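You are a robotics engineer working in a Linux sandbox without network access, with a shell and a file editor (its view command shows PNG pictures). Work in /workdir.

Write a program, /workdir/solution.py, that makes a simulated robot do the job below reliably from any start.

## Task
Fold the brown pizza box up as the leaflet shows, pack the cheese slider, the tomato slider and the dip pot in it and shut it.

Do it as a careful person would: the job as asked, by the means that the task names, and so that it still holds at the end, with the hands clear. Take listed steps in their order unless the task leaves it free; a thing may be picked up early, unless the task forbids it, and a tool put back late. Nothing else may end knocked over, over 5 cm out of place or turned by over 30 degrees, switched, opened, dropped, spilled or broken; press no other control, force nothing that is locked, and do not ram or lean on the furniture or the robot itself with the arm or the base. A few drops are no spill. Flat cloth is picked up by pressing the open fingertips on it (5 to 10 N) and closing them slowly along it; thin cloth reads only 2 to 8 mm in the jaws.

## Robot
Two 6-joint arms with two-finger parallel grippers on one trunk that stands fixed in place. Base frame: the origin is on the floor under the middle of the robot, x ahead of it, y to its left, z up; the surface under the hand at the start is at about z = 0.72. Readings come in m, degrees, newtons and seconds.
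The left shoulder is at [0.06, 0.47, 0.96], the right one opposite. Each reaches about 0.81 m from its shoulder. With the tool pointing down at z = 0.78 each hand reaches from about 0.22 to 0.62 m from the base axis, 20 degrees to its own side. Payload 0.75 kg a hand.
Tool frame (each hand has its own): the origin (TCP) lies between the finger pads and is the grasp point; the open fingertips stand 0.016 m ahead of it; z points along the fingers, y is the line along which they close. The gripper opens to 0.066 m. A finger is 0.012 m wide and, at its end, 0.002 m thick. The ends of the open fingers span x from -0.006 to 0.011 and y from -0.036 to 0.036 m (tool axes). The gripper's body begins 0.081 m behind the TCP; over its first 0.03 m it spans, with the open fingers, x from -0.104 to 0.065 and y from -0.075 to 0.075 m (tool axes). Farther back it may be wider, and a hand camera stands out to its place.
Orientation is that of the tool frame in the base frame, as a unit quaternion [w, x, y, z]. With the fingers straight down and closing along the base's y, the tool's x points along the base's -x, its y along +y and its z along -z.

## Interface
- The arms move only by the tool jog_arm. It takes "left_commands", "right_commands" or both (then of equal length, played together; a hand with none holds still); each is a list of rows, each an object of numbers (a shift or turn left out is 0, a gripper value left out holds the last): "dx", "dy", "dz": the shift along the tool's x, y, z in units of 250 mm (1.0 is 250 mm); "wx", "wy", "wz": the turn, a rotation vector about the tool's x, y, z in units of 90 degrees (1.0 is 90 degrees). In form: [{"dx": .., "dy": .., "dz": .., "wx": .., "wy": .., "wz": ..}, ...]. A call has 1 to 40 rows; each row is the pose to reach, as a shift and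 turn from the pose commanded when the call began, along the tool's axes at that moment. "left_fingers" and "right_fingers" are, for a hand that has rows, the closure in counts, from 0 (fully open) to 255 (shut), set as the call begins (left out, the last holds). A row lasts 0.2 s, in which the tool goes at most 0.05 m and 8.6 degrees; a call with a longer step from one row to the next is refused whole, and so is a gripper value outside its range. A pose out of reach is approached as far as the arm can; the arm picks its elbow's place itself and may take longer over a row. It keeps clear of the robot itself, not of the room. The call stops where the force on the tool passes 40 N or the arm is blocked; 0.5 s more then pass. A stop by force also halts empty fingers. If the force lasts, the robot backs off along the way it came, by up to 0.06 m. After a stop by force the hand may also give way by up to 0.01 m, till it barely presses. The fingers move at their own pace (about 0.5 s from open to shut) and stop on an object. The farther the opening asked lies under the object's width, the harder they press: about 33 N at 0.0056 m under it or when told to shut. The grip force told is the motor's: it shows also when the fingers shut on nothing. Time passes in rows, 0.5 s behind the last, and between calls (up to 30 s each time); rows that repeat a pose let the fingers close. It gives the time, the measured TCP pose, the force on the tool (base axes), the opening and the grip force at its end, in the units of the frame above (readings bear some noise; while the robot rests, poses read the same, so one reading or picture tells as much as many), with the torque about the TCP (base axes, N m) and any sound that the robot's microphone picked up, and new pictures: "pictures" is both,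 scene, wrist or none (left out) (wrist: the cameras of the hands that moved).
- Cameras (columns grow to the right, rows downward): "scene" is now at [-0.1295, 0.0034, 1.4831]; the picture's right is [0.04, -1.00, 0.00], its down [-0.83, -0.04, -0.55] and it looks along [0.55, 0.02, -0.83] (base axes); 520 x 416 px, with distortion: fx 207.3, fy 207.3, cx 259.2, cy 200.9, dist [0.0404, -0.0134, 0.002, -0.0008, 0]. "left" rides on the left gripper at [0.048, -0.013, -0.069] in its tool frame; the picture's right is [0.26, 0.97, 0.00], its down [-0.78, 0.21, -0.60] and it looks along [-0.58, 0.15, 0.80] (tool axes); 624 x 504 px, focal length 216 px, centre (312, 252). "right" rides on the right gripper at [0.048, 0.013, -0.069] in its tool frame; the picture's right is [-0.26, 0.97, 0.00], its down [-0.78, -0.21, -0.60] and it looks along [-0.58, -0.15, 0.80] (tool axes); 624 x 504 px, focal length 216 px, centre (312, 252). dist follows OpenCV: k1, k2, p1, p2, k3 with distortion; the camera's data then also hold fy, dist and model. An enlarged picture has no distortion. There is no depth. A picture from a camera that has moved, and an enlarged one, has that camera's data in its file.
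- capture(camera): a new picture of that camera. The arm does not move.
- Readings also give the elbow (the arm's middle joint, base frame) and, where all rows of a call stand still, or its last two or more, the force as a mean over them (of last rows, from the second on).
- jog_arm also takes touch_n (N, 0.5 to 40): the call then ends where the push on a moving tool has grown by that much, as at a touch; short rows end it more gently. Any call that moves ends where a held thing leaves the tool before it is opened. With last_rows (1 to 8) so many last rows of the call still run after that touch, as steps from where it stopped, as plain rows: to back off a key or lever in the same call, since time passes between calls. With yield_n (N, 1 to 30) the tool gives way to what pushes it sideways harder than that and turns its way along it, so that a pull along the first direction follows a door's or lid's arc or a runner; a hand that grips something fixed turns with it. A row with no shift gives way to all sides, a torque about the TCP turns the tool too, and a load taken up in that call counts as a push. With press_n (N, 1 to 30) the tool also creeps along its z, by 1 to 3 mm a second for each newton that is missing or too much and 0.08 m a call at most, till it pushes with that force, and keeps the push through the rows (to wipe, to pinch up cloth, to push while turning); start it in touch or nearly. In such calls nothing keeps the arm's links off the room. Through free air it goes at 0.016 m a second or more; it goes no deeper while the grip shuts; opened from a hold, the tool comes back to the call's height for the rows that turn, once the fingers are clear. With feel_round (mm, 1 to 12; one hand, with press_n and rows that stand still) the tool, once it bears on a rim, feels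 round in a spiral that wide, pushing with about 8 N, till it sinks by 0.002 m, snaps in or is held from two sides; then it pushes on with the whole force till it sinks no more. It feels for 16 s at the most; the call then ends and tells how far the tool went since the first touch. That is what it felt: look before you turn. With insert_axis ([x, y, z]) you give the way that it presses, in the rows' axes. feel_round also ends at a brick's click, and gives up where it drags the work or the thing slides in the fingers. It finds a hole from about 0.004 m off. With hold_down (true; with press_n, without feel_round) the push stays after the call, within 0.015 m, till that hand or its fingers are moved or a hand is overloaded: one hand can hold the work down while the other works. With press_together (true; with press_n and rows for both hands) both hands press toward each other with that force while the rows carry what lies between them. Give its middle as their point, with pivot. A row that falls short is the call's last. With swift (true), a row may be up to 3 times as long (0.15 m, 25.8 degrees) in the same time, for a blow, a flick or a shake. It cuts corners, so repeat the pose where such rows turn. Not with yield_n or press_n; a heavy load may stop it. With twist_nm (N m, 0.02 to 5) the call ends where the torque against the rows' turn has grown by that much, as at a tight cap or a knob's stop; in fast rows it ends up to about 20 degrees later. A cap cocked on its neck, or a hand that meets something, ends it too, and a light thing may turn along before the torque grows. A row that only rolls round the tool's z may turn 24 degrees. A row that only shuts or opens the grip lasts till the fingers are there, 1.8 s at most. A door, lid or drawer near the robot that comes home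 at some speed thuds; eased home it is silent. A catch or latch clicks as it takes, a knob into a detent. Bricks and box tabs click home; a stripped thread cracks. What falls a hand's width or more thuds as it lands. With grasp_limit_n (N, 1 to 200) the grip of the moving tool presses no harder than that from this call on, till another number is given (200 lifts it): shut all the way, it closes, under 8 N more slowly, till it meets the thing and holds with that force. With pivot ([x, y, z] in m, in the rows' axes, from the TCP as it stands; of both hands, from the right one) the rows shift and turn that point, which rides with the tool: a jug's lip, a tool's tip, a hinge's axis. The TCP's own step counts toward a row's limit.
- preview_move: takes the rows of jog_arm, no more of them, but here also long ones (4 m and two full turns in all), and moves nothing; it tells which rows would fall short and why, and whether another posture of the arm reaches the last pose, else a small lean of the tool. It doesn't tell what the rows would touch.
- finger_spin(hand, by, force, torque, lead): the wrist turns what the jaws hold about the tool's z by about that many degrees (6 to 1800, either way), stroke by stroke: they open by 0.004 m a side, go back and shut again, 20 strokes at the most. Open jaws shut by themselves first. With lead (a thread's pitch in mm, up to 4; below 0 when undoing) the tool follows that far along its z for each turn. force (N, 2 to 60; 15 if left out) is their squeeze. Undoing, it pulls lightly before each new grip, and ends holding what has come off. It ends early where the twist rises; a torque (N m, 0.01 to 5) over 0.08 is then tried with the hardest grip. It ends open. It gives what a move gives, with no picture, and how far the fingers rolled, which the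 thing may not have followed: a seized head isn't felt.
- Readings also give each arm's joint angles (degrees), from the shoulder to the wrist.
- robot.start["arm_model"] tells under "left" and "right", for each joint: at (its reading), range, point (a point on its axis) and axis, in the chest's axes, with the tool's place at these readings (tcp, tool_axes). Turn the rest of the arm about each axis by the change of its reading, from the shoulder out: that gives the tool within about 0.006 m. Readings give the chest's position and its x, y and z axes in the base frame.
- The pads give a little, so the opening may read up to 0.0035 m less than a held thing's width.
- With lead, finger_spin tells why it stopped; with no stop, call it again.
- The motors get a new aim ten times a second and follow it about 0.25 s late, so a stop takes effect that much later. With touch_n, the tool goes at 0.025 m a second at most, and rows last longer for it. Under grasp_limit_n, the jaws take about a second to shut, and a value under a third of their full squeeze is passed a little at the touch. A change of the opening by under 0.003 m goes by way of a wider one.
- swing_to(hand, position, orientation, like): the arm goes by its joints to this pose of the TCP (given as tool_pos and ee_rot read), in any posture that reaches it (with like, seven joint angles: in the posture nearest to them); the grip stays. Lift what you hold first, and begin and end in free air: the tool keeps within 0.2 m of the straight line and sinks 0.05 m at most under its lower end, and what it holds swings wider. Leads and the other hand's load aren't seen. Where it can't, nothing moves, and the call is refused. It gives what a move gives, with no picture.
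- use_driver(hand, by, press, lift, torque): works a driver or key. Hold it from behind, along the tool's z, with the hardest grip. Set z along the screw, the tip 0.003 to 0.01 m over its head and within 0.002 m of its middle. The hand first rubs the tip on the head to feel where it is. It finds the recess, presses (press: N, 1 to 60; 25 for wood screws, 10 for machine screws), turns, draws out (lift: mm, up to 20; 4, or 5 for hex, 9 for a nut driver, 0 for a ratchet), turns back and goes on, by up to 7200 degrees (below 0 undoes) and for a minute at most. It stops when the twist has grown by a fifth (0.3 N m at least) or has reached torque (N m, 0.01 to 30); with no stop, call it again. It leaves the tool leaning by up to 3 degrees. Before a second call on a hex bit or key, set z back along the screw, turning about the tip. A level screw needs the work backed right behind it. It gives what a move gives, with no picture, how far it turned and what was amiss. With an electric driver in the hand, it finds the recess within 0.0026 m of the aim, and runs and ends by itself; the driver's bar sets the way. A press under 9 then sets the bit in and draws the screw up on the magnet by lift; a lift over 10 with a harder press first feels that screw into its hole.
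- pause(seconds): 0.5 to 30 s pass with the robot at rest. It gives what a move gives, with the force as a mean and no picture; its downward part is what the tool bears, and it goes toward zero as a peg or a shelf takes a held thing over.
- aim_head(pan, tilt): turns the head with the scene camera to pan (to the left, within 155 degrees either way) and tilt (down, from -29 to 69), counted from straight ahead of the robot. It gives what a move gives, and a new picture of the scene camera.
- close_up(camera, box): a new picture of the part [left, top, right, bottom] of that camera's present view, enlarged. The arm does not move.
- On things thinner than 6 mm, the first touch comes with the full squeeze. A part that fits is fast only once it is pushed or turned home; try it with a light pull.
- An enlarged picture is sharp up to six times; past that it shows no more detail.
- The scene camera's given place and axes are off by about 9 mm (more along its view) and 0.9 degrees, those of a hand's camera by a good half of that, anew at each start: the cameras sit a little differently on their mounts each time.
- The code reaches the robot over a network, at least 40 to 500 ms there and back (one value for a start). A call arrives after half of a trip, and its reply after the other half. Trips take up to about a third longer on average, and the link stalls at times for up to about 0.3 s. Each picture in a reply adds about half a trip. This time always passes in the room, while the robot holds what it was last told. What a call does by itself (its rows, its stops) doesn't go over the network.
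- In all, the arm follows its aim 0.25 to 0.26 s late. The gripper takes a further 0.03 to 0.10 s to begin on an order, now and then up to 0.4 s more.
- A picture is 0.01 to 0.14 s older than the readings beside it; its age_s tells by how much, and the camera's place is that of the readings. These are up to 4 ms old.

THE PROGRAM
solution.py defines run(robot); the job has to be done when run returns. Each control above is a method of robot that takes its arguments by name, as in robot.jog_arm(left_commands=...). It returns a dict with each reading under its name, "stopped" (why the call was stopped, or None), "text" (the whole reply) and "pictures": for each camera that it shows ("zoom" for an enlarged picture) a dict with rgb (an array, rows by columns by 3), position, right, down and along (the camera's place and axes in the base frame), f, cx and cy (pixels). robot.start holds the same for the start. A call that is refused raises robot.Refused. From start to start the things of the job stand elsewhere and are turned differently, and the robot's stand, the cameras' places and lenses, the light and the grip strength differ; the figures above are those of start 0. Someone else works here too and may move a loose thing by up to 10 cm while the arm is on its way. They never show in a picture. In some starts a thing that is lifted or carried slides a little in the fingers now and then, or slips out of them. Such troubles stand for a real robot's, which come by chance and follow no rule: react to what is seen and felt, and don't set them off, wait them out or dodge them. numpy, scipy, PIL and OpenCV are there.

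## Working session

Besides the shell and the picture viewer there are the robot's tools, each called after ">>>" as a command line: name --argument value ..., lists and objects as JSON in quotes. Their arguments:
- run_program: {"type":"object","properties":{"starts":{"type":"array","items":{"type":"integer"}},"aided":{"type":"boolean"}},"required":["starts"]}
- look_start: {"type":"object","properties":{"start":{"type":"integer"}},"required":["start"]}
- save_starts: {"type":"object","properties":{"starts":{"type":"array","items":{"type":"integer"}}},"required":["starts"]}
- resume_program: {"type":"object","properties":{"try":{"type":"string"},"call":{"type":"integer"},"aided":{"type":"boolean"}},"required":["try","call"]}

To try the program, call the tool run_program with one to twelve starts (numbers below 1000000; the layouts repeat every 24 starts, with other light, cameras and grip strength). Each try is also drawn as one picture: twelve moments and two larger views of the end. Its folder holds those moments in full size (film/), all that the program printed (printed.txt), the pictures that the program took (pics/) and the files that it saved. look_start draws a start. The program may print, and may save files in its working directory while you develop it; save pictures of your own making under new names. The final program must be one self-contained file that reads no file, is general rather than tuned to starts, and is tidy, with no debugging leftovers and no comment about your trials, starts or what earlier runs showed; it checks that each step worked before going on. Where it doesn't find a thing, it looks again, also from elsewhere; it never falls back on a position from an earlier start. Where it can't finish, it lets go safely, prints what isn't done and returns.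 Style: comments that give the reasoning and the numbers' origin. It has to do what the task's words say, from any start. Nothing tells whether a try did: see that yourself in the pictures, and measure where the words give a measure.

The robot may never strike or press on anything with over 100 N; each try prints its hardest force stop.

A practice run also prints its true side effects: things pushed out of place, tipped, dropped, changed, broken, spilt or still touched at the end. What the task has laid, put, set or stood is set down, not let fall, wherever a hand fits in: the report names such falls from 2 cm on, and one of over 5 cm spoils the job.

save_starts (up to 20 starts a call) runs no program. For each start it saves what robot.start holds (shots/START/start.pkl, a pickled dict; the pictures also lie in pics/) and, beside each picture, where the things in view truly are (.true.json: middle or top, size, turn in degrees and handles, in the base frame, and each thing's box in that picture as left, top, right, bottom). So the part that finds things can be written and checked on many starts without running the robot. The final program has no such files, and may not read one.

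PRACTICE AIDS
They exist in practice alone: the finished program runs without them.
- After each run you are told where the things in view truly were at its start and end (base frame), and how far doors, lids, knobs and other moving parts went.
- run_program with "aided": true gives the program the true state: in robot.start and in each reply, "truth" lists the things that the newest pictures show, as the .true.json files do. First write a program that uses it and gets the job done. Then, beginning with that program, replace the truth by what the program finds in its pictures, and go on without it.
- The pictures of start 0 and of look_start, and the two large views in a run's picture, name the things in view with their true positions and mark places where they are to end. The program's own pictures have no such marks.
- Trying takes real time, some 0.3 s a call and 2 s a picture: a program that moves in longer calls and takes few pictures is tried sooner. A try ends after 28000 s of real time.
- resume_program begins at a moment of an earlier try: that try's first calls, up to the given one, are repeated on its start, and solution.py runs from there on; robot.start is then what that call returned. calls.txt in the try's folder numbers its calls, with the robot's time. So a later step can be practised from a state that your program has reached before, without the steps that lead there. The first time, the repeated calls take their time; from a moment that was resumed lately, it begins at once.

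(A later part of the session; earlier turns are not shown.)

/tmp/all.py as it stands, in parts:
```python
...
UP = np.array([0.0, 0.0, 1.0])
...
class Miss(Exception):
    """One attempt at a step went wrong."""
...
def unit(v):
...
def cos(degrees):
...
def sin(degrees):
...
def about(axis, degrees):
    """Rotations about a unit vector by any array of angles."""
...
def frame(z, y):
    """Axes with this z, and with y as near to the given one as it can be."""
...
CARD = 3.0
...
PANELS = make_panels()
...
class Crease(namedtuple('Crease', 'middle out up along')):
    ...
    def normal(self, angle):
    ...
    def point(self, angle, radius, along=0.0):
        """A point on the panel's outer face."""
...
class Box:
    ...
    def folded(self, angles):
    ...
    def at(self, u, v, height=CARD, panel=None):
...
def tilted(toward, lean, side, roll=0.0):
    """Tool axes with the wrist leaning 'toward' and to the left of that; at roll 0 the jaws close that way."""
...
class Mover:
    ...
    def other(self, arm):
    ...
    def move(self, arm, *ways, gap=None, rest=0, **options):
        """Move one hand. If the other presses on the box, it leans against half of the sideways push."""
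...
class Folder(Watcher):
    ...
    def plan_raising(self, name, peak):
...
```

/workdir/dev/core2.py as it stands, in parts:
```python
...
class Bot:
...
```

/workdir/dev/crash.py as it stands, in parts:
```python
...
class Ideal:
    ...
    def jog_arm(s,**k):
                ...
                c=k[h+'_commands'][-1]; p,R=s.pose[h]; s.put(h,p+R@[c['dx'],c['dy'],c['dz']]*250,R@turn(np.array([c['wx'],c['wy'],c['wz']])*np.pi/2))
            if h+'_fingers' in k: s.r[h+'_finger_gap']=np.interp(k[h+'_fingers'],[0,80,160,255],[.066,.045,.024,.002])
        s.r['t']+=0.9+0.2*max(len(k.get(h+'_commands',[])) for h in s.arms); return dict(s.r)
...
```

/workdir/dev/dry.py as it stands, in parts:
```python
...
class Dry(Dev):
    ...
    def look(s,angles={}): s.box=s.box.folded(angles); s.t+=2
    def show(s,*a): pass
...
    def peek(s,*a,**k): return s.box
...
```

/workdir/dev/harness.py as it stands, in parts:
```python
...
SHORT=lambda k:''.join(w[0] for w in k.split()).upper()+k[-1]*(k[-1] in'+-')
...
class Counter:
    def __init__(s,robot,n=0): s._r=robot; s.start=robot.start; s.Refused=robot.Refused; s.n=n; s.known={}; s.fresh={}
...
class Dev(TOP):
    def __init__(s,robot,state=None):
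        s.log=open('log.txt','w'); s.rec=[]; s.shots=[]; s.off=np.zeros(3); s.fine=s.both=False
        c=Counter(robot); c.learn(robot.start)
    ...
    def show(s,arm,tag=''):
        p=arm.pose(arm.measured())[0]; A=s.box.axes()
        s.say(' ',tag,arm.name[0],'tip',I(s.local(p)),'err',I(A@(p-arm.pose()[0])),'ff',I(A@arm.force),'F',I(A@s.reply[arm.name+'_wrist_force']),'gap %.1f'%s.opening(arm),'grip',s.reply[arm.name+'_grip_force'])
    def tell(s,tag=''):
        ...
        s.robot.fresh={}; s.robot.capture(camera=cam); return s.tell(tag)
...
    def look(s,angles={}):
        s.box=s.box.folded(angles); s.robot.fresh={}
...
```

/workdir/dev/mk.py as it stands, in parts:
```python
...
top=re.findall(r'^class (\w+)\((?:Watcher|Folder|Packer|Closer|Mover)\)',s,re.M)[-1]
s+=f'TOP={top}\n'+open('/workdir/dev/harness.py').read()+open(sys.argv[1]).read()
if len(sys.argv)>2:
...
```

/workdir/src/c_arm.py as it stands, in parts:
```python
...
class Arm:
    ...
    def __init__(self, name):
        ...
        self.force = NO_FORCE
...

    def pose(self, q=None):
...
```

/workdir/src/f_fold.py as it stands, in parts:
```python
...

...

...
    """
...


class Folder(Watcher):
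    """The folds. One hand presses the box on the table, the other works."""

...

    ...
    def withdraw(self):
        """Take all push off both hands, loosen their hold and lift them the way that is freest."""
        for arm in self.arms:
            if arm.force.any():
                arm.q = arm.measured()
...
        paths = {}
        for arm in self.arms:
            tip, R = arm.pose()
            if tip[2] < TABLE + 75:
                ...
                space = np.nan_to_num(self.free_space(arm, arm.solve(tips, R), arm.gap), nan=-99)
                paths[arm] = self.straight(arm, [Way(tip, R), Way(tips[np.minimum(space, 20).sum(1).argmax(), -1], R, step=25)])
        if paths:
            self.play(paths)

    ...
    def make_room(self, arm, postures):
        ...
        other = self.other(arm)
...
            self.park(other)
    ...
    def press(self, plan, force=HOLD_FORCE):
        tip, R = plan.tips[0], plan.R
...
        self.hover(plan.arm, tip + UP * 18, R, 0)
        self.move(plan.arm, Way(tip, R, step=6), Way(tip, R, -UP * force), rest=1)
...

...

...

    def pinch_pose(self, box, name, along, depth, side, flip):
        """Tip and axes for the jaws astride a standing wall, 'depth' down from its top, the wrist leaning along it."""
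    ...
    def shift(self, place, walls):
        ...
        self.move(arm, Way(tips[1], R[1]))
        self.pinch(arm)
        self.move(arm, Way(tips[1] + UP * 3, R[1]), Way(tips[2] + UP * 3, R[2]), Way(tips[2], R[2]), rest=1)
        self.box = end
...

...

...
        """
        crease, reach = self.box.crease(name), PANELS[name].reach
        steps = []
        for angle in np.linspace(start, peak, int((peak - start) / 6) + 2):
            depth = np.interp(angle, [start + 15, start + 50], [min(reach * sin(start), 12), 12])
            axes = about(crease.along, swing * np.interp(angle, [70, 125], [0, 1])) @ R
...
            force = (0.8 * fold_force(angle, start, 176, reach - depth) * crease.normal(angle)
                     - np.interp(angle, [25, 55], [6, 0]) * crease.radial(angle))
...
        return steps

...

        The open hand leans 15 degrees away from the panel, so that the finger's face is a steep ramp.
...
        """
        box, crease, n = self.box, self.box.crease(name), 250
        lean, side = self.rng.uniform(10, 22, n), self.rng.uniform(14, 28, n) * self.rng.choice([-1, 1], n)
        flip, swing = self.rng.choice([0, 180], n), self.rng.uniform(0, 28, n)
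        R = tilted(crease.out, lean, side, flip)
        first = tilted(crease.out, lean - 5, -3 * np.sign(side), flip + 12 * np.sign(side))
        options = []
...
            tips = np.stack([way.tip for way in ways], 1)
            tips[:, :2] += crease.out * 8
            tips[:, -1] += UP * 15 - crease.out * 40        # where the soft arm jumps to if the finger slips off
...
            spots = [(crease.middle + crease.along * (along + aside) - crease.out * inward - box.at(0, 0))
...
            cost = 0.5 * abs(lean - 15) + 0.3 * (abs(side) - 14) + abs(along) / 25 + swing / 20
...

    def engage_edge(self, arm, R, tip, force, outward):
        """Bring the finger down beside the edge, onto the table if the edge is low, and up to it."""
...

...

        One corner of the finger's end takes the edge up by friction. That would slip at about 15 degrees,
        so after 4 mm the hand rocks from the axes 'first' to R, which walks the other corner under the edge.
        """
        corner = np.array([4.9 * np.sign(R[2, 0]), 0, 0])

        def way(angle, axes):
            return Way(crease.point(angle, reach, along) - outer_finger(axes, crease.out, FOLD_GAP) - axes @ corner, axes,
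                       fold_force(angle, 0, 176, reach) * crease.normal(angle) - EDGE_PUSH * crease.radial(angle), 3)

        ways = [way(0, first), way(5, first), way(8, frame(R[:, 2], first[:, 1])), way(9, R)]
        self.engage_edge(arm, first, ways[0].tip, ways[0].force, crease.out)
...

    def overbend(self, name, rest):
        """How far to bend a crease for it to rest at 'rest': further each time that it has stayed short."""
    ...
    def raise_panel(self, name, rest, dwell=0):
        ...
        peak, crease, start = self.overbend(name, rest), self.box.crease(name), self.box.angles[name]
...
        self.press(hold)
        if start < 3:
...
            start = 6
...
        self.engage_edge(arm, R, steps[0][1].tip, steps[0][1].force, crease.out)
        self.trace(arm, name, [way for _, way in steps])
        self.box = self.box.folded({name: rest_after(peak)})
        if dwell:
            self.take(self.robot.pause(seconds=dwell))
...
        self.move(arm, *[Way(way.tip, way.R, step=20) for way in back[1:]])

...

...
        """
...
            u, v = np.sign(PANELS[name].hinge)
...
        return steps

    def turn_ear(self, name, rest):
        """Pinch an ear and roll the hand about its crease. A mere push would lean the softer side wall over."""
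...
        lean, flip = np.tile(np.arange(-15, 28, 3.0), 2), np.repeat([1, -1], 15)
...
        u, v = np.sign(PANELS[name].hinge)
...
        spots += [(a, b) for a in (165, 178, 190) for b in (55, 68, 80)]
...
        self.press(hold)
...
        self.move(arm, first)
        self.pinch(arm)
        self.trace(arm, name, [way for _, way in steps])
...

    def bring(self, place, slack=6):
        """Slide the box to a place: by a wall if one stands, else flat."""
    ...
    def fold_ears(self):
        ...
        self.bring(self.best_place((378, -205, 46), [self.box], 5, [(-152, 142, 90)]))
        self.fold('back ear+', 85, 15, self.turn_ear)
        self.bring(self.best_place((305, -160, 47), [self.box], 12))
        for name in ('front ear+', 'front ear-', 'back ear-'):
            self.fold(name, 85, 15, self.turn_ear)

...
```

```bash
cd /workdir; python3 - <<'E'
s=open('src/f_fold.py').read()
def rep(a,b,new):
    global s
    i=s.index(a); j=s.index(b,i) if b else len(s); s=s[:i]+new+s[j:]
def sub(a,b):
    global s
    assert s.count(a)==1,(a,s.count(a)); s=s.replace(a,b)
rep("        for arm in self.arms:\n            if arm.force.any():","        paths = {}\n        for arm in self.arms:\n            tip, R = arm.pose()",'''        for arm in self.arms:
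            if arm.force.any():
                arm.q = arm.measured()
            if arm.holding:
                self.release(arm, self.opening(arm) + 20)
''')
sub("[Way(tip, R)] * (3 if arm in holding else 1)\n                                           + [Way(tips[np.minimum(space, 20).sum(1).argmax(), -1], R, step=25)])","[Way(tip, R), Way(tips[np.minimum(space, 20).sum(1).argmax(), -1], R, step=25)])")
sub("self.play(paths, {arm: gap for arm, gap in holding.items() if arm in paths})","self.play(paths)")
rep("    def pinch(self","    def pinch_pose(",'''    def pinch(self, arm, force=14):
        """Shut the jaws on card, so lightly that their opening still shows whether there is any."""
        arm.holding = True
        self.move(arm, gap=0, rest=5, grasp_limit_n=force)
        self.show(arm, 'pinch')
        if self.opening(arm) < 0.7:
            raise Miss('the jaws shut on nothing')

    def release(self, arm, gap):
        arm.holding = False
        self.move(arm, gap=gap, rest=2, grasp_limit_n=200)

''')
sub("        self.move(arm, gap=0, rest=3)\n","        self.pinch(arm)\n")
sub("        self.move(arm, gap=30, rest=2)\n","        self.release(arm, 30)\n")
rep("    def edge_stroke(","    def engage_edge(",'''    def edge_stroke(self, name, start, peak, R, swing, along):
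        """Box and way for each step of the stroke that raises a panel whose edge is off the table.

        Past upright the hand leans back by 'swing' more, which spares reach.
        """
        crease, reach = self.box.crease(name), PANELS[name].reach
        steps = []
        for angle in np.linspace(start, peak, int((peak - start) / 6) + 2):
            depth = np.interp(angle, [start + 15, start + 50], [min(reach * sin(start), 12), 12])
            axes = about(crease.along, swing * np.interp(angle, [70, 125], [0, 1])) @ R
            tip = under_edge(crease.point(angle, reach, along), crease.radial(angle), crease.out, depth, axes)
            force = (0.8 * fold_force(angle, start, 176, reach - depth) * crease.normal(angle)
                     - np.interp(angle, [25, 55], [6, 0]) * crease.radial(angle))
            steps.append((self.box.folded({name: angle}), Way(tip, axes, force)))
        return steps

    def plan_lift(self, name, stroke, alongs, inwards):
        """Both hands' parts in a stroke that starts at the edge of a panel; the holder presses in line with it.

        The open hand leans 15 degrees away from the panel, so that the finger's face is a steep ramp.
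        Returns the holder's plan, the working arm, its axes at the first touch, and the stroke's arguments.
        """
        box, crease, n = self.box, self.box.crease(name), 250
        lean, side = self.rng.uniform(10, 22, n), self.rng.uniform(14, 28, n) * self.rng.choice([-1, 1], n)
        flip, swing = self.rng.choice([0, 180], n), self.rng.uniform(0, 28, n)
        R = tilted(crease.out, lean, side, flip)
        first = tilted(crease.out, lean - 5, -3 * np.sign(side), flip + 12 * np.sign(side))
        options = []
        for along in alongs:
            steps = stroke(R, swing, along)
            boxes, ways = zip(*[steps[k] for k in np.r_[0, np.linspace(0, len(steps) - 1, 5), 1].astype(int)])
            tips = np.stack([way.tip for way in ways], 1)
            tips[:, :2] += crease.out * 8
            tips[:, -1] += UP * 15 - crease.out * 40        # where the soft arm jumps to if the finger slips off
            axes = np.stack([first] + [way.R for way in ways[1:]], 1)
            spots = [(crease.middle + crease.along * (along + aside) - crease.out * inward - box.at(0, 0))
                     @ box.axes()[:2].T for aside in (-20, 0, 20) for inward in inwards]
            cost = 0.5 * abs(lean - 15) + 0.3 * (abs(side) - 14) + abs(along) / 25 + swing / 20
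            touched = [name, 'wall top', 'inner wall'] if name == 'front wall' else [name]
            options += [([plan._replace(index=(plan.index, along))
                          for plan in self.rate(arm, axes, tips, FOLD_GAP, boxes, touched, cost)],
                         self.pressing_plans(self.other(arm), spots, list(boxes[1:6:2]))) for arm in self.arms]
        work, hold = self.team(options)
        i, along = work.index
        return hold, work.arm, first[i], (R[i], swing[i], along)

''')
rep("    def loosen(","    def overbend(",'''    def start_lift(self, arm, first, R, crease, reach, along):
        """Flat card offers no gap to get under: push on its edge, and return the ways that lift it by 33 degrees.

        One corner of the finger's end takes the edge up by friction. That would slip at about 15 degrees,
        so after 4 mm the hand rocks from the axes 'first' to R, which walks the other corner under the edge.
        """
        corner = np.array([4.9 * np.sign(R[2, 0]), 0, 0])

        def way(angle, axes):
            return Way(crease.point(angle, reach, along) - outer_finger(axes, crease.out, FOLD_GAP) - axes @ corner, axes,
                       fold_force(angle, 0, 176, reach) * crease.normal(angle) - EDGE_PUSH * crease.radial(angle), 3)

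        ways = [way(0, first), way(5, first), way(8, frame(R[:, 2], first[:, 1])), way(9, R)]
        self.engage_edge(arm, first, ways[0].tip, ways[0].force, crease.out)
        return ways + [way(angle, R) for angle in range(12, 34, 3)]

''')
rep("        work, hold = self.plan_raising(name, peak)","    def ear_way(",'''        hold, arm, first, (R, swing, along) = self.plan_lift(
            name, lambda *how: self.edge_stroke(name, 0, peak, *how), (-70, -35, 0, 35, 70), (100, 120, 140, 155))
        self.press(hold)
        if start < 3:
            self.trace(arm, name, self.start_lift(arm, first, R, crease, PANELS[name].reach, along))
            tip = arm.pose()[0]
            self.move(arm, Way(tip, R), Way(tip + crease.out * 18, R))
            start = 6
        steps = self.edge_stroke(name, start, peak, R, swing, along)
        self.engage_edge(arm, R, steps[0][1].tip, steps[0][1].force, crease.out)
        self.trace(arm, name, [way for _, way in steps])
        self.box = self.box.folded({name: rest_after(peak)})
        if dwell:
            self.take(self.robot.pause(seconds=dwell))
        back = [way for box, way in steps if box.angles[name] > rest_after(peak) - 20][::-3]
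        self.move(arm, *[Way(way.tip, way.R, step=20) for way in back[1:]])

''')
sub('''        tip, R = plan.tips[0], plan.R
        self.hover(plan.arm''','''        tip, R = plan.tips[0], plan.R
        self.make_room(plan.arm, plan.q)
        self.hover(plan.arm''')
sub("if arm_to_arm(arm.balls(postures), other.balls()).min() < 40:","if arm_to_arm(arm.balls(postures), other.balls()).min() < 30 and not other.force.any():")
rep("    def ear_way(","    def bring(",'''    def ear_stroke(self, name, peak, lean, flip):
        """Box and way for each step that turns a pinched ear, the wrist leaning toward the ear's crease.

        The jaws reach 15 mm down and cross the top edge 39 mm from the crease, which leaves the inner finger
        room up to 152 degrees. On the way they bring the side wall to 87 degrees, where the ear's lower edge
        still clears the card under it.
        """
        side, steps = PANELS[name].parent, []
        start, upright = self.box.angles[name], self.box.angles[side]
        for angle in np.linspace(start, peak, int((peak - start) / 5.9) + 2):
            box = self.box.folded({name: angle, side: np.interp(angle, [start, start + 25], [upright, 87])})
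            crease = box.folded({side: min(box.angles[side] + 5, 87)}).crease(name)
            up = crease.along * np.sign(crease.along[2])
            z = np.multiply.outer(sin(lean), crease.radial(angle)) - np.multiply.outer(cos(lean), up)
            u, v = np.sign(PANELS[name].hinge)
            steps.append((box, Way(box.at(u * (88.2 + 39), v * 150.2, CARD / 2, name) + z * 15,
                                   frame(z, np.multiply.outer(flip, crease.normal(angle))))))
        return steps

    def turn_ear(self, name, rest):
        """Pinch an ear and roll the hand about its crease. A mere push would lean the softer side wall over."""
        peak, gap = min(self.overbend(name, rest), 150), 20 if name == 'back ear+' else 30
        lean, flip = np.tile(np.arange(-15, 28, 3.0), 2), np.repeat([1, -1], 15)
        steps = self.ear_stroke(name, peak, lean, flip)
        boxes, ways = zip(*[steps[k] for k in np.linspace(0, len(steps) - 1, 7).astype(int)])
        tips, R = (np.stack(part, 1) for part in list(zip(*ways))[:2])
        u, v = np.sign(PANELS[name].hinge)
        spots = [(a, b) for a in (-40, 0, 40) for b in (-40, 0, 40) if np.hypot(a - 75 * u, b - 70 * v) > 125]
        spots += [(a, b) for a in (165, 178, 190) for b in (55, 68, 80)]
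        work, hold = self.team([(self.rate(arm, R, tips, 20, boxes, [name, PANELS[name].parent], abs(lean) / 5),
                                 self.pressing_plans(self.other(arm), spots, list(boxes[::3]))) for arm in self.arms])
        arm, steps = work.arm, self.ear_stroke(name, peak, lean[work.index], flip[work.index])
        self.press(hold)
        first = steps[0][1]
        self.hover(arm, first.tip - first.R[:, 2] * 32, first.R, gap)
        self.move(arm, first)
        self.pinch(arm)
        self.trace(arm, name, [way for _, way in steps])
        self.box = self.box.folded({name: rest_after(peak) - 6})
        self.move(arm, *[way for box, way in steps[-2::-1] if box.angles[name] > rest_after(peak) - 9])
        self.release(arm, 24)

    def strip(self, wall, top):
        """The box with its front wall at an angle, and the two creases of the wall top sharing the angle 'top'."""
        return self.box.folded({'front wall': wall, 'wall top': top / 2, 'inner wall': top / 2})

    def strip_stroke(self, R, swing, along):
        """Box and way for each step that raises the front wall by the free edge of the inner wall.

        The push that gives the finger its grip bends the wall top. The finger then works its way down to
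        the front wall itself, or else the top would fold over before the wall is up.
        """
        foot, steps = self.box.crease('front wall'), []
        keys = np.array([(0, 0, 0), (0, 34, 0), (15, 42, 5), (35, 46, 12), (55, 42, 28), (72, 30, 50), (90, 18, 62)])
        for k in np.r_[0, np.arange(1, 6.01, 0.25)]:
            wall, top, depth = (np.interp(k, range(7), column) for column in keys.T)
            box = self.strip(wall, top)
            crease = box.crease('inner wall')
            edge, radial = crease.point(top / 2, PANELS['inner wall'].reach, along), crease.radial(top / 2)
            chord = wall + top / 2
            force = (0.8 * fold_force(max(wall, 15), 0, 196, 105 - depth) * foot.normal(chord)
                     - np.interp(wall, [0, 35], [7, 0]) * foot.radial(chord))
            steps.append((box, Way(under_edge(edge, radial, foot.out, depth, R), R, force)))
        return steps

    def raise_strip(self):
        hold, arm, first, (R, swing, along) = self.plan_lift('front wall', self.strip_stroke, (-20, 0, 20),
                                                             (110, 130, 150))
        self.press(hold)
        steps = self.strip_stroke(R, swing, along)
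        ways = self.start_lift(arm, first, R, self.strip(0, 0).crease('wall top'), 58.3, along)
        self.trace(arm, 'front wall', ways + [way for _, way in steps[2:]])
        self.box = self.strip(50, 20)
        self.take(self.robot.pause(seconds=5))
        back = [Way(way.tip, R, step=20) for box, way in steps[-2::-2] if box.angles['front wall'] > 60]
        self.move(arm, *back, Way(back[-1].tip + self.box.axes()[0] * 30, R, step=20),
                  Way(back[-1].tip + self.box.axes()[0] * 45 + UP * 65, R, step=20))

    def tuck_stroke(self, side, flip, along):
        """Box, way and opening for each step that folds the inner wall over and down.

        The inner finger leads the inner wall, 30 mm from its crease. The hand leans outward, so that the other
        finger gets behind the front wall early; closing, it keeps that upright, and the wall top ends up
        between the two.
        """
        out, steps = self.box.axes()[0], []
        wall, top = self.box.angles['front wall'], self.box.angles['wall top'] + self.box.angles['inner wall']
        keys = [(62, 28, 28, 66), (75, 35, 28, 66), (79, 50, 28, 66), (80, 65, 28, 66), (81, 78, 28, 66), (82, 90, 28, 66),
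                (84, 90, 27, 59), (86, 90, 26, 52), (88, 90, 25, 46), (89, 92, 24, 41), (89, 108, 20, 37),
                (89, 125, 15, 33), (89, 138, 10, 29), (89, 149, 6, 25), (89, 158, 3, 21), (89, 166, 0, 17)]
        keys = [(wall, top, 28, 66)] * 2 + [key for key in keys if key[1] > top or key[3] < 66]
        for k, (wall, top, lean, gap) in enumerate(keys):
            box, R = self.strip(wall, top), tilted(out, lean + 0 * side, side, flip)
            crease = box.crease('inner wall')
            tip = crease.point(top / 2, 30, along) + outer_finger(R, out, gap) - crease.normal(top / 2) * 22 * (k == 0)
            steps.append((box, Way(tip, R, 0.7 * fold_force(top / 2, 0, 188, 30) * crease.normal(top / 2) * (k > 1)), gap))
        return steps

    def tuck_strip(self):
        side, flip = np.tile(np.arange(-28, 29, 2.0), 2), np.repeat([0, 180], 29)
        spots, options = [(a, b) for a in (-60, -40, -20) for b in (-40, -20, 0, 20, 40)], []
        for along in (-15, 0, 15):
            steps = self.tuck_stroke(side, flip, along)
            boxes, ways, _ = zip(*[steps[k] for k in np.linspace(0, len(steps) - 1, 7).astype(int)])
            tips, R = (np.stack(part, 1) for part in list(zip(*ways))[:2])
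            options += [([plan._replace(index=(plan.index, along)) for plan in self.rate(
                arm, R, tips, 50, boxes, ['front wall', 'wall top', 'inner wall'], abs(side) / 5 + abs(along) / 10)],
                self.pressing_plans(self.other(arm), spots, list(boxes[::3]))) for arm in self.arms]
        work, hold = self.team(options)
        arm, (i, along) = work.arm, work.index
        steps = self.tuck_stroke(side[i], flip[i], along)
        self.press(hold)
        self.hover(arm, *steps[0][1][:2], FULL_GAP)
        for box, way, gap in steps[1:]:
            self.trace(arm, 'front wall', [way], gap=gap)
        self.box, self.heard = self.strip(90, 180), ''
        tip, R = self.box.at(118, along, -CARD / 2 + 6.4, 'front wall'), steps[-1][1].R
        arm.holding = True
        self.trace(arm, 'front wall', [Way(tip, R)] * 3, gap=0)
        self.trace(arm, 'front wall', [Way(tip, R, -self.box.axes()[0] * 6)] * 3)
        self.trace(arm, 'front wall', [Way(tip, R)])
        self.release(arm, 30)

''')
s=s.replace("self.fold('back ear+', 86, 8,","self.fold('back ear+', 85, 15,").replace("self.fold(name, 86, 8,","self.fold(name, 85, 15,")
s+='''
    def fold_front(self):
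        hands = [(u, v, height) for u, height in ((226, 3), (255, 42)) for v in (-30, 0, 30)]
        self.bring(self.best_place((305, -175, 46), [self.box], 8, hands))
        self.insist('raise the front wall', lambda: self.box.angles['front wall'] > 30, self.raise_strip, 2)
        self.save('strip')
        self.insist('lock the front wall', lambda: self.box.angles['front wall'] > 80, self.tuck_strip, 2)
'''
sub('''class Folder(Watcher):''','''def under_edge(edge, radial, outward, depth, R):
    """Where the tip is when a panel's edge has ridden 'depth' up the outer finger's face.

    Once the panel is steeper than the finger, the finger's end pushes on its face, that far from the edge.
    """
    along = np.cross(UP, outward)
    down = unit(R[..., 2] - np.multiply.outer(R[..., 2] @ along, along))
    steeper = (-radial @ outward > down @ outward)[..., None]
    return edge + depth * np.where(steeper, -radial, down) - outer_finger(R, outward, FOLD_GAP)


class Folder(Watcher):''')
open('src/f_fold.py','w').write(s)
s=open('src/c_arm.py').read(); sub("        self.gap = FULL_GAP\n","        self.gap, self.holding = FULL_GAP, False\n"); open('src/c_arm.py','w').write(s)
s=open('dev/harness.py').read()
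rep("    def trace(","    def look(",'''    def trace(s,arm,name,ways,**k):
        if not s.fine: s.move(arm,*ways,rest=1,**k); s.show(arm,name); return
        for i in range(0,len(ways),s.fine):
            s.robot.fresh={}; s.move(arm,*ways[i:i+s.fine],pictures='both' if s.both else 'scene',**k); k={}; F=s.robot.fresh
            names=('front wall','wall top','inner wall','side+','side-') if name=='front wall' else (name,) if isinstance(name,str) else name
            s.show(arm,' '.join('%s=%.0f'%(SHORT(n),F[n]['now']) for n in names if n in F))
''')
sub("s.fine=False","s.fine=s.both=False")
sub("""'tip',s.local(p),'err',A@(p-arm.pose()[0]),'ff',A@arm.force,'F',A@s.reply[arm.name+'_wrist_force'],""","""'tip',I(s.local(p)),'err',I(A@(p-arm.pose()[0])),'ff',I(A@arm.force),'F',I(A@s.reply[arm.name+'_wrist_force']),""")
sub("class Counter:","I=lambda v:'['+' '.join('%.0f'%x for x in v)+']'\nclass Counter:")
sub("""at {s.local(p.tips[0])[:2].round()} z {(s.box.axes()@p.R.reshape(-1,3,3)[-1][:,2])[:2].round(2).tolist()} q {np.degrees(p.q[0]).round()}\"""","""at {I(s.local(p.tips[0])[:2])} z {I(100*(s.box.axes()@p.R.reshape(-1,3,3)[-1][:,2])[:2])}\"""")
open('dev/harness.py','w').write(s)
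s=open('dev/dry.py').read(); sub("    def show(s,*a): pass","    def show(s,*a): pass\n    def opening(s,a): return 3"); open('dev/dry.py','w').write(s)
s=open('dev/crash.py').read(); sub("[.066,.045,.024,0]","[.066,.045,.024,.002]"); open('dev/crash.py','w').write(s)
E
cat > dev/t1.py <<'E'
def test(d):
    if not STATE: d.begin()
    d.fold_sides(); d.save('sides')
    d.fold_ears(); d.save('ears')
    d.fine=5; d.both=True
    d.fold_front(); d.save('front')
E
python3 dev/mk.py dev/t1.py; python3 dev/dry.py 20 1 18| cut -c1-150
```

```text
== layout 20
-- cal t=64 cpu 1
team 85 apart 129: l 25 at [70 130] z [-23 -45] | r 30 at [-70 -130] z [-11 16]
team 87 apart 36: r 31 at [-0 -140] z [24 24] | l 25 at [20 58] z [-34 -37]
team 78 apart 35: l 20 at [35 141] z [-24 -34] | r 29 at [35 -43] z [4 19]
-- sides t=175 cpu 7
team 43 apart 119: r -2 at [-130 105] z [13 -13] | l 15 at [165 80] z [-22 -44]
   CLOSE room 6 arms 119 ['right'] turn_ear <lambda>
   CLOSE room 6 arms 119 ['right'] pinch turn_ear
   CLOSE room 6 arms 119 ['right'] trace turn_ear
team 87 apart 39: l 26 at [130 105] z [-18 -16] | r 31 at [-40 -40] z [-2 14]
team 88 apart 37: r 28 at [127 -105] z [0 5] | l 29 at [178 80] z [-31 -23]
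team 91 apart 177: r 31 at [-127 -105] z [0 5] | l 30 at [178 80] z [-10 -22]
-- ears t=334 cpu 10
team none
miss raise the front wall there is no room for both hands
Failed to raise the front wall (there is no room for both hands), looking again.
team none
miss raise the front wall there is no room for both hands
Failed to raise the front wall (there is no room for both hands), looking again.
GIVEUP could not raise the front wall
== layout 1
-- cal t=55 cpu 12
team 89 apart 140: l 29 at [175 75] z [-25 -22] | r 30 at [-75 -80] z [-11 0]
team 74 apart 66: r 16 at [70 -140] z [-25 22] | l 28 at [70 58] z [-36 -37]
team 78 apart 34: l 20 at [35 141] z [-23 -30] | r 28 at [15 -43] z [15 5]
-- sides t=164 cpu 19
team 47 apart 76: r -3 at [-128 105] z [4 -8] | l 20 at [178 80] z [-3 -45]
   CLOSE room 5 arms 79 ['right'] turn_ear <lambda>
   CLOSE room 5 arms 79 ['right'] pinch turn_ear
   CLOSE room 5 arms 75 ['right'] trace turn_ear
team 84 apart 41: l 24 at [130 105] z [-18 -16] | r 30 at [-40 -40] z [1 15]
team 86 apart 47: r 28 at [127 -105] z [-0 5] | l 28 at [165 80] z [-27 -29]
team 92 apart 155: r 31 at [-127 -105] z [-0 5] | l 30 at [165 68] z [-3 -24]
-- ears t=333 cpu 21
team none
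miss raise the front wall there is no room for both hands
Failed to raise the front wall (there is no room for both hands), looking again.
team none
miss raise the front wall there is no room for both hands
Failed to raise the front wall (there is no room for both hands), looking again.
GIVEUP could not raise the front wall
== layout 18
-- cal t=66 cpu 24
team 88 apart 124: l 27 at [70 130] z [-24 -39] | r 30 at [-75 -80] z [-3 -9]
team 84 apart 36: r 27 at [35 -140] z [25 18] | l 26 at [55 58] z [-50 -39]
team 80 apart 33: l 22 at [35 140] z [-24 -25] | r 29 at [35 -43] z [3 19]
-- sides t=177 cpu 31
team 53 apart 104: r -3 at [-128 105] z [4 -8] | l 26 at [190 80] z [-20 -47]
   CLOSE room 5 arms 104 ['right'] turn_ear <lambda>
   CLOSE room 5 arms 104 ['right'] pinch turn_ear
   CLOSE room 5 arms 104 ['right'] trace turn_ear
team 84 apart 36: l 24 at [132 105] z [-26 -21] | r 31 at [-40 -40] z [-10 5]
team 89 apart 34: r 30 at [127 -105] z [0 5] | l 30 at [190 80] z [-27 -7]
team 92 apart 169: r 31 at [-127 -105] z [0 5] | l 31 at [190 80] z [-1 -8]
-- ears t=344 cpu 33
team none
miss raise the front wall there is no room for both hands
Failed to raise the front wall (there is no room for both hands), looking again.
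team none
miss raise the front wall there is no room for both hands
Failed to raise the front wall (there is no room for both hands), looking again.
GIVEUP could not raise the front wall
```

```bash
cd /workdir; ls; ls src dev runs; wc -l src/*.py dev/*.py; cat src/a_head.py src/b_box.py
```

```text
dev
pics
runs
shots
solution.py
src
start0
v
dev:
build.py
cal1.py
cal2.py
cal3.py
core1.py
core2.py
crash.py
dry.py
e1.py
e2.py
e3.py
e4.py
e5.py
e6.py
e7.py
e8.py
feas.py
fing.py
fit0.py
fr.py
geo1.py
geo2.py
geo3.py
harness.py
kin.py
lay.py
layouts.pkl
lib0.py
load.py
mk.py
mont.py
rec.py
shot.py
stiff.py
t1.py
t2.py
t3.py
vis0.py

runs:
003_start8
004_start8
005_start8
006_start8
007_start16
008_start15
008_start5
009_start5
010_start5
011_start5
012_start29
012_start5
012_start53
012_start77
013_start30
013_start5
014_start5
015_start5
016_start5
017_start5
018_start5
019_start5
020_start5
021_start1
021_start20
022_start1
023_start1
024_start1
025_start1
026_start1
027_start1
028_start1
029_start1
030_start1
031_start1
032_start1
033_start1

src:
a_head.py
b_box.py
c_arm.py
d_motion.py
e_vision.py
f_fold.py
   116 src/a_head.py
    94 src/b_box.py
   138 src/c_arm.py
   244 src/d_motion.py
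   286 src/e_vision.py
   452 src/f_fold.py
     9 dev/build.py
    19 dev/cal1.py
    38 dev/cal2.py
    32 dev/cal3.py
   225 dev/core1.py
   246 dev/core2.py
    26 dev/crash.py
    40 dev/dry.py
    13 dev/e1.py
    31 dev/e2.py
    21 dev/e3.py
    20 dev/e4.py
    17 dev/e5.py
    33 dev/e6.py
    21 dev/e7.py
    22 dev/e8.py
    15 dev/feas.py
    58 dev/fing.py
    40 dev/fit0.py
    14 dev/fr.py
    18 dev/geo1.py
    21 dev/geo2.py
    22 dev/geo3.py
   107 dev/harness.py
    40 dev/kin.py
    21 dev/lay.py
    55 dev/lib0.py
    12 dev/load.py
    12 dev/mk.py
    13 dev/mont.py
     7 dev/rec.py
    24 dev/shot.py
    16 dev/stiff.py
     6 dev/t1.py
    28 dev/t2.py
    13 dev/t3.py
    17 dev/vis0.py
  2702 total
"""Fold the pizza box, pack it and shut it.

Lengths are in mm, forces in N; hinge angles and leans are in degrees, joint angles in radians.
"""
import heapq
from collections import namedtuple

import cv2
import numpy as np
from scipy.ndimage import map_coordinates
from scipy.spatial.transform import Rotation

TABLE = 720.0
UP = np.array([0.0, 0.0, 1.0])
NO_FORCE = np.zeros(3)


class GiveUp(Exception):
    """A step cannot be finished."""


class Miss(Exception):
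    """One attempt at a step went wrong."""


# ---------------------------------------------------------------- geometry

def norm(v):
    return np.linalg.norm(v, axis=-1)


def unit(v):
    v = np.asarray(v, float)
    return v / norm(v)[..., None]


def cos(degrees):
    return np.cos(np.radians(degrees))


def sin(degrees):
    return np.sin(np.radians(degrees))


def rot(axis, angle):
    """Rotations about the x, y or z axis (0, 1, 2) by any array of angles."""
    R = np.zeros(np.shape(angle) + (3, 3))
    i, j = (axis + 1) % 3, (axis + 2) % 3
    R[..., axis, axis] = 1
    R[..., i, i] = R[..., j, j] = np.cos(angle)
    R[..., j, i] = np.sin(angle)
    R[..., i, j] = -np.sin(angle)
    return R


def turn(vector):
    return cv2.Rodrigues(np.asarray(vector, float))[0]


def about(axis, degrees):
    """Rotations about a unit vector by any array of angles."""
    K = np.cross(np.eye(3), axis)
    return np.eye(3) + np.multiply.outer(sin(degrees), K) + np.multiply.outer(1 - cos(degrees), K @ K)


def turn_vector(R):
    return Rotation.from_matrix(R).as_rotvec()


def frame(z, y):
    """Axes with this z, and with y as near to the given one as it can be."""
    z = unit(z)
    y = unit(y - z * np.sum(y * z, axis=-1, keepdims=True))
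    return np.stack([np.cross(y, z), y, z], axis=-1)


def polygon_sides(corners):
    """Outward normals and offsets of a convex polygon's sides."""
    run = np.roll(corners, -1, axis=0) - corners
    normals = unit(np.c_[run[:, 1], -run[:, 0]])
    normals *= np.sign(np.sum(normals * (corners - corners.mean(0)), axis=1))[:, None]
    return normals, np.sum(normals * corners, axis=1)


class Slab:
    """A convex polygon with a thickness, lying on the x-y plane of the axes R at t."""

    def __init__(self, corners, thickness, R=np.eye(3), t=np.zeros(3), sides=None):
        self.corners, self.thickness, self.R, self.t = np.asarray(corners, float), thickness, R, t
        self.normals, self.offsets = sides or polygon_sides(self.corners)

    def world(self, points):
        return np.asarray(points, float) @ self.R.T + self.t

    def distance(self, points):
        p = (points - self.t) @ self.R
        aside = (p[..., :2] @ self.normals.T - self.offsets).max(-1)
        above = abs(p[..., 2] - self.thickness / 2) - self.thickness / 2
        outside = np.hypot(np.maximum(aside, 0), np.maximum(above, 0))
        return outside + np.minimum(np.maximum(aside, above), 0)

    def range_along(self, eye, rays):
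        """How far each ray from the eye goes before it enters the slab; inf for a miss."""
        normals = np.r_[np.c_[self.normals, 0 * self.offsets], [UP, -UP]]
        room = np.r_[self.offsets, self.thickness, 0] - normals @ ((eye - self.t) @ self.R)
        rate = rays @ self.R @ normals.T
        crossing = room / np.where(abs(rate) < 1e-9, 1e-9, rate)
        enters = np.where(rate <= -1e-9, crossing, 0).max(-1)
        leaves = np.where(rate > -1e-9, crossing, np.inf).min(-1)
        return np.where(enters < leaves, enters, np.inf)


def rectangle(x0, x1, y0, y1):
    return [(x0, y0), (x1, y0), (x1, y1), (x0, y1)]


# ---------------------------------------------------------------- the box
# The flat blank, measured in pictures of it: u runs from the middle of the base to the front wall,
# v to the left of that. A '+' or '-' in a panel's name is the sign of its v.

CARD = 3.0
Panel = namedtuple('Panel', 'parent hinge outward reach corners')


def mirrored(half):
    return half + [(u, -v) for u, v in reversed(half)]


def make_panels():
    panels = {
        'base': Panel(None, None, None, 0, rectangle(-91.7, 91.5, -96.5, 96.5)),
        'front wall': Panel('base', (91.5, 0), (1, 0), 55.0, rectangle(91.5, 146.5, -98, 98)),
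        'wall top': Panel('front wall', (146.5, 0), (1, 0), 6.8, rectangle(146.5, 153.3, -94, 94)),
        'inner wall': Panel('wall top', (153.3, 0), (1, 0), 51.5, rectangle(153.3, 204.8, -94, 94)),
        'back wall': Panel('base', (-91.7, 0), (-1, 0), 55.2, rectangle(-146.9, -91.7, -98, 98)),
        'lid': Panel('back wall', (-146.9, 0), (-1, 0), 172.9, rectangle(-319.8, -146.9, -92, 92)),
        'flap': Panel('lid', (-319.8, 0), (-1, 0), 47.2, mirrored([(-319.8, 88), (-367, 78)])),
    }
    for s, tag in ((1, '+'), (-1, '-')):
        panels['side' + tag] = Panel('base', (0, s * 96.5), (0, s), 55.2,
                                     rectangle(-88.2, 88.2, s * 96.5, s * 151.7))
        for e, end in ((1, 'front'), (-1, 'back')):
            ear = [(88.2, 99), (147, 99), (147, 140), (129, 150.2), (88.2, 150.2)]
            panels[f'{end} ear{tag}'] = Panel('side' + tag, (e * 88.2, s * 124.6), (e, 0), 58.8,
                                              [(e * u, s * v) for u, v in ear])
        wing = [(-150, 92), (-158, 108), (-172, 121), (-204, 135.6), (-292, 135.6), (-312, 92)]
        panels['wing' + tag] = Panel('lid', (-248, s * 92), (0, s), 43.6, [(u, s * v) for u, v in wing])
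    return panels


PANELS = make_panels()
SIDES = {name: polygon_sides(np.array(p.corners, float)) for name, p in PANELS.items()}


class Crease(namedtuple('Crease', 'middle out up along')):
    """A crease in the room: its panel starts out along 'out' and folds toward 'up'."""

    def radial(self, angle):
        return self.out * cos(angle) + self.up * sin(angle)

    def normal(self, angle):
        return self.radial(angle + 90)

    def point(self, angle, radius, along=0.0):
        """A point on the panel's outer face."""
        return self.middle + self.radial(angle) * radius - self.normal(angle) * CARD / 2 + self.along * along


class Box:
    """Where the box is: x, y and heading of the blank, the panel that lies on the table, all hinge angles."""

    def __init__(self, place, ground='base', angles=None):
        self.place = np.array(place, float)
        self.ground = ground
        self.angles = dict.fromkeys(PANELS, 0.0) | (angles or {})
        flat = {'base': (np.eye(3), np.zeros(3))}
        for name, panel in PANELS.items():
            if panel.parent:
                hinge = np.r_[panel.hinge, CARD / 2]
                fold = turn(np.array([panel.outward[1], -panel.outward[0], 0]) * np.radians(self.angles[name]))
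                R, t = flat[panel.parent]
                flat[name] = R @ fold, t + R @ (hinge - fold @ hinge)
        R0 = rot(2, np.radians(self.place[2])) @ flat[ground][0].T
        t0 = np.r_[self.place[:2], TABLE] - R0 @ flat[ground][1]
        self.slabs = {name: Slab(PANELS[name].corners, CARD, R0 @ R, t0 + R0 @ t, SIDES[name])
                      for name, (R, t) in flat.items()}

    def folded(self, angles):
        return Box(self.place, self.ground, self.angles | angles)

    def moved(self, place):
        return Box(place, self.ground, self.angles)

    def at(self, u, v, height=CARD, panel=None):
        return self.slabs[panel or self.ground].world([u, v, height])

    def axes(self, panel=None):
        """The u, v and inward directions of a panel."""
        return self.slabs[panel or self.ground].R.T

    def crease(self, name):
        panel = PANELS[name]
        parent = self.slabs[panel.parent]
        out, up = parent.R[:, :2] @ panel.outward, parent.R[:, 2]
        return Crease(parent.world(np.r_[panel.hinge, CARD / 2]), out, up, np.cross(up, out))

    def solids(self, *but):
        return [slab for name, slab in self.slabs.items() if name not in but]
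```

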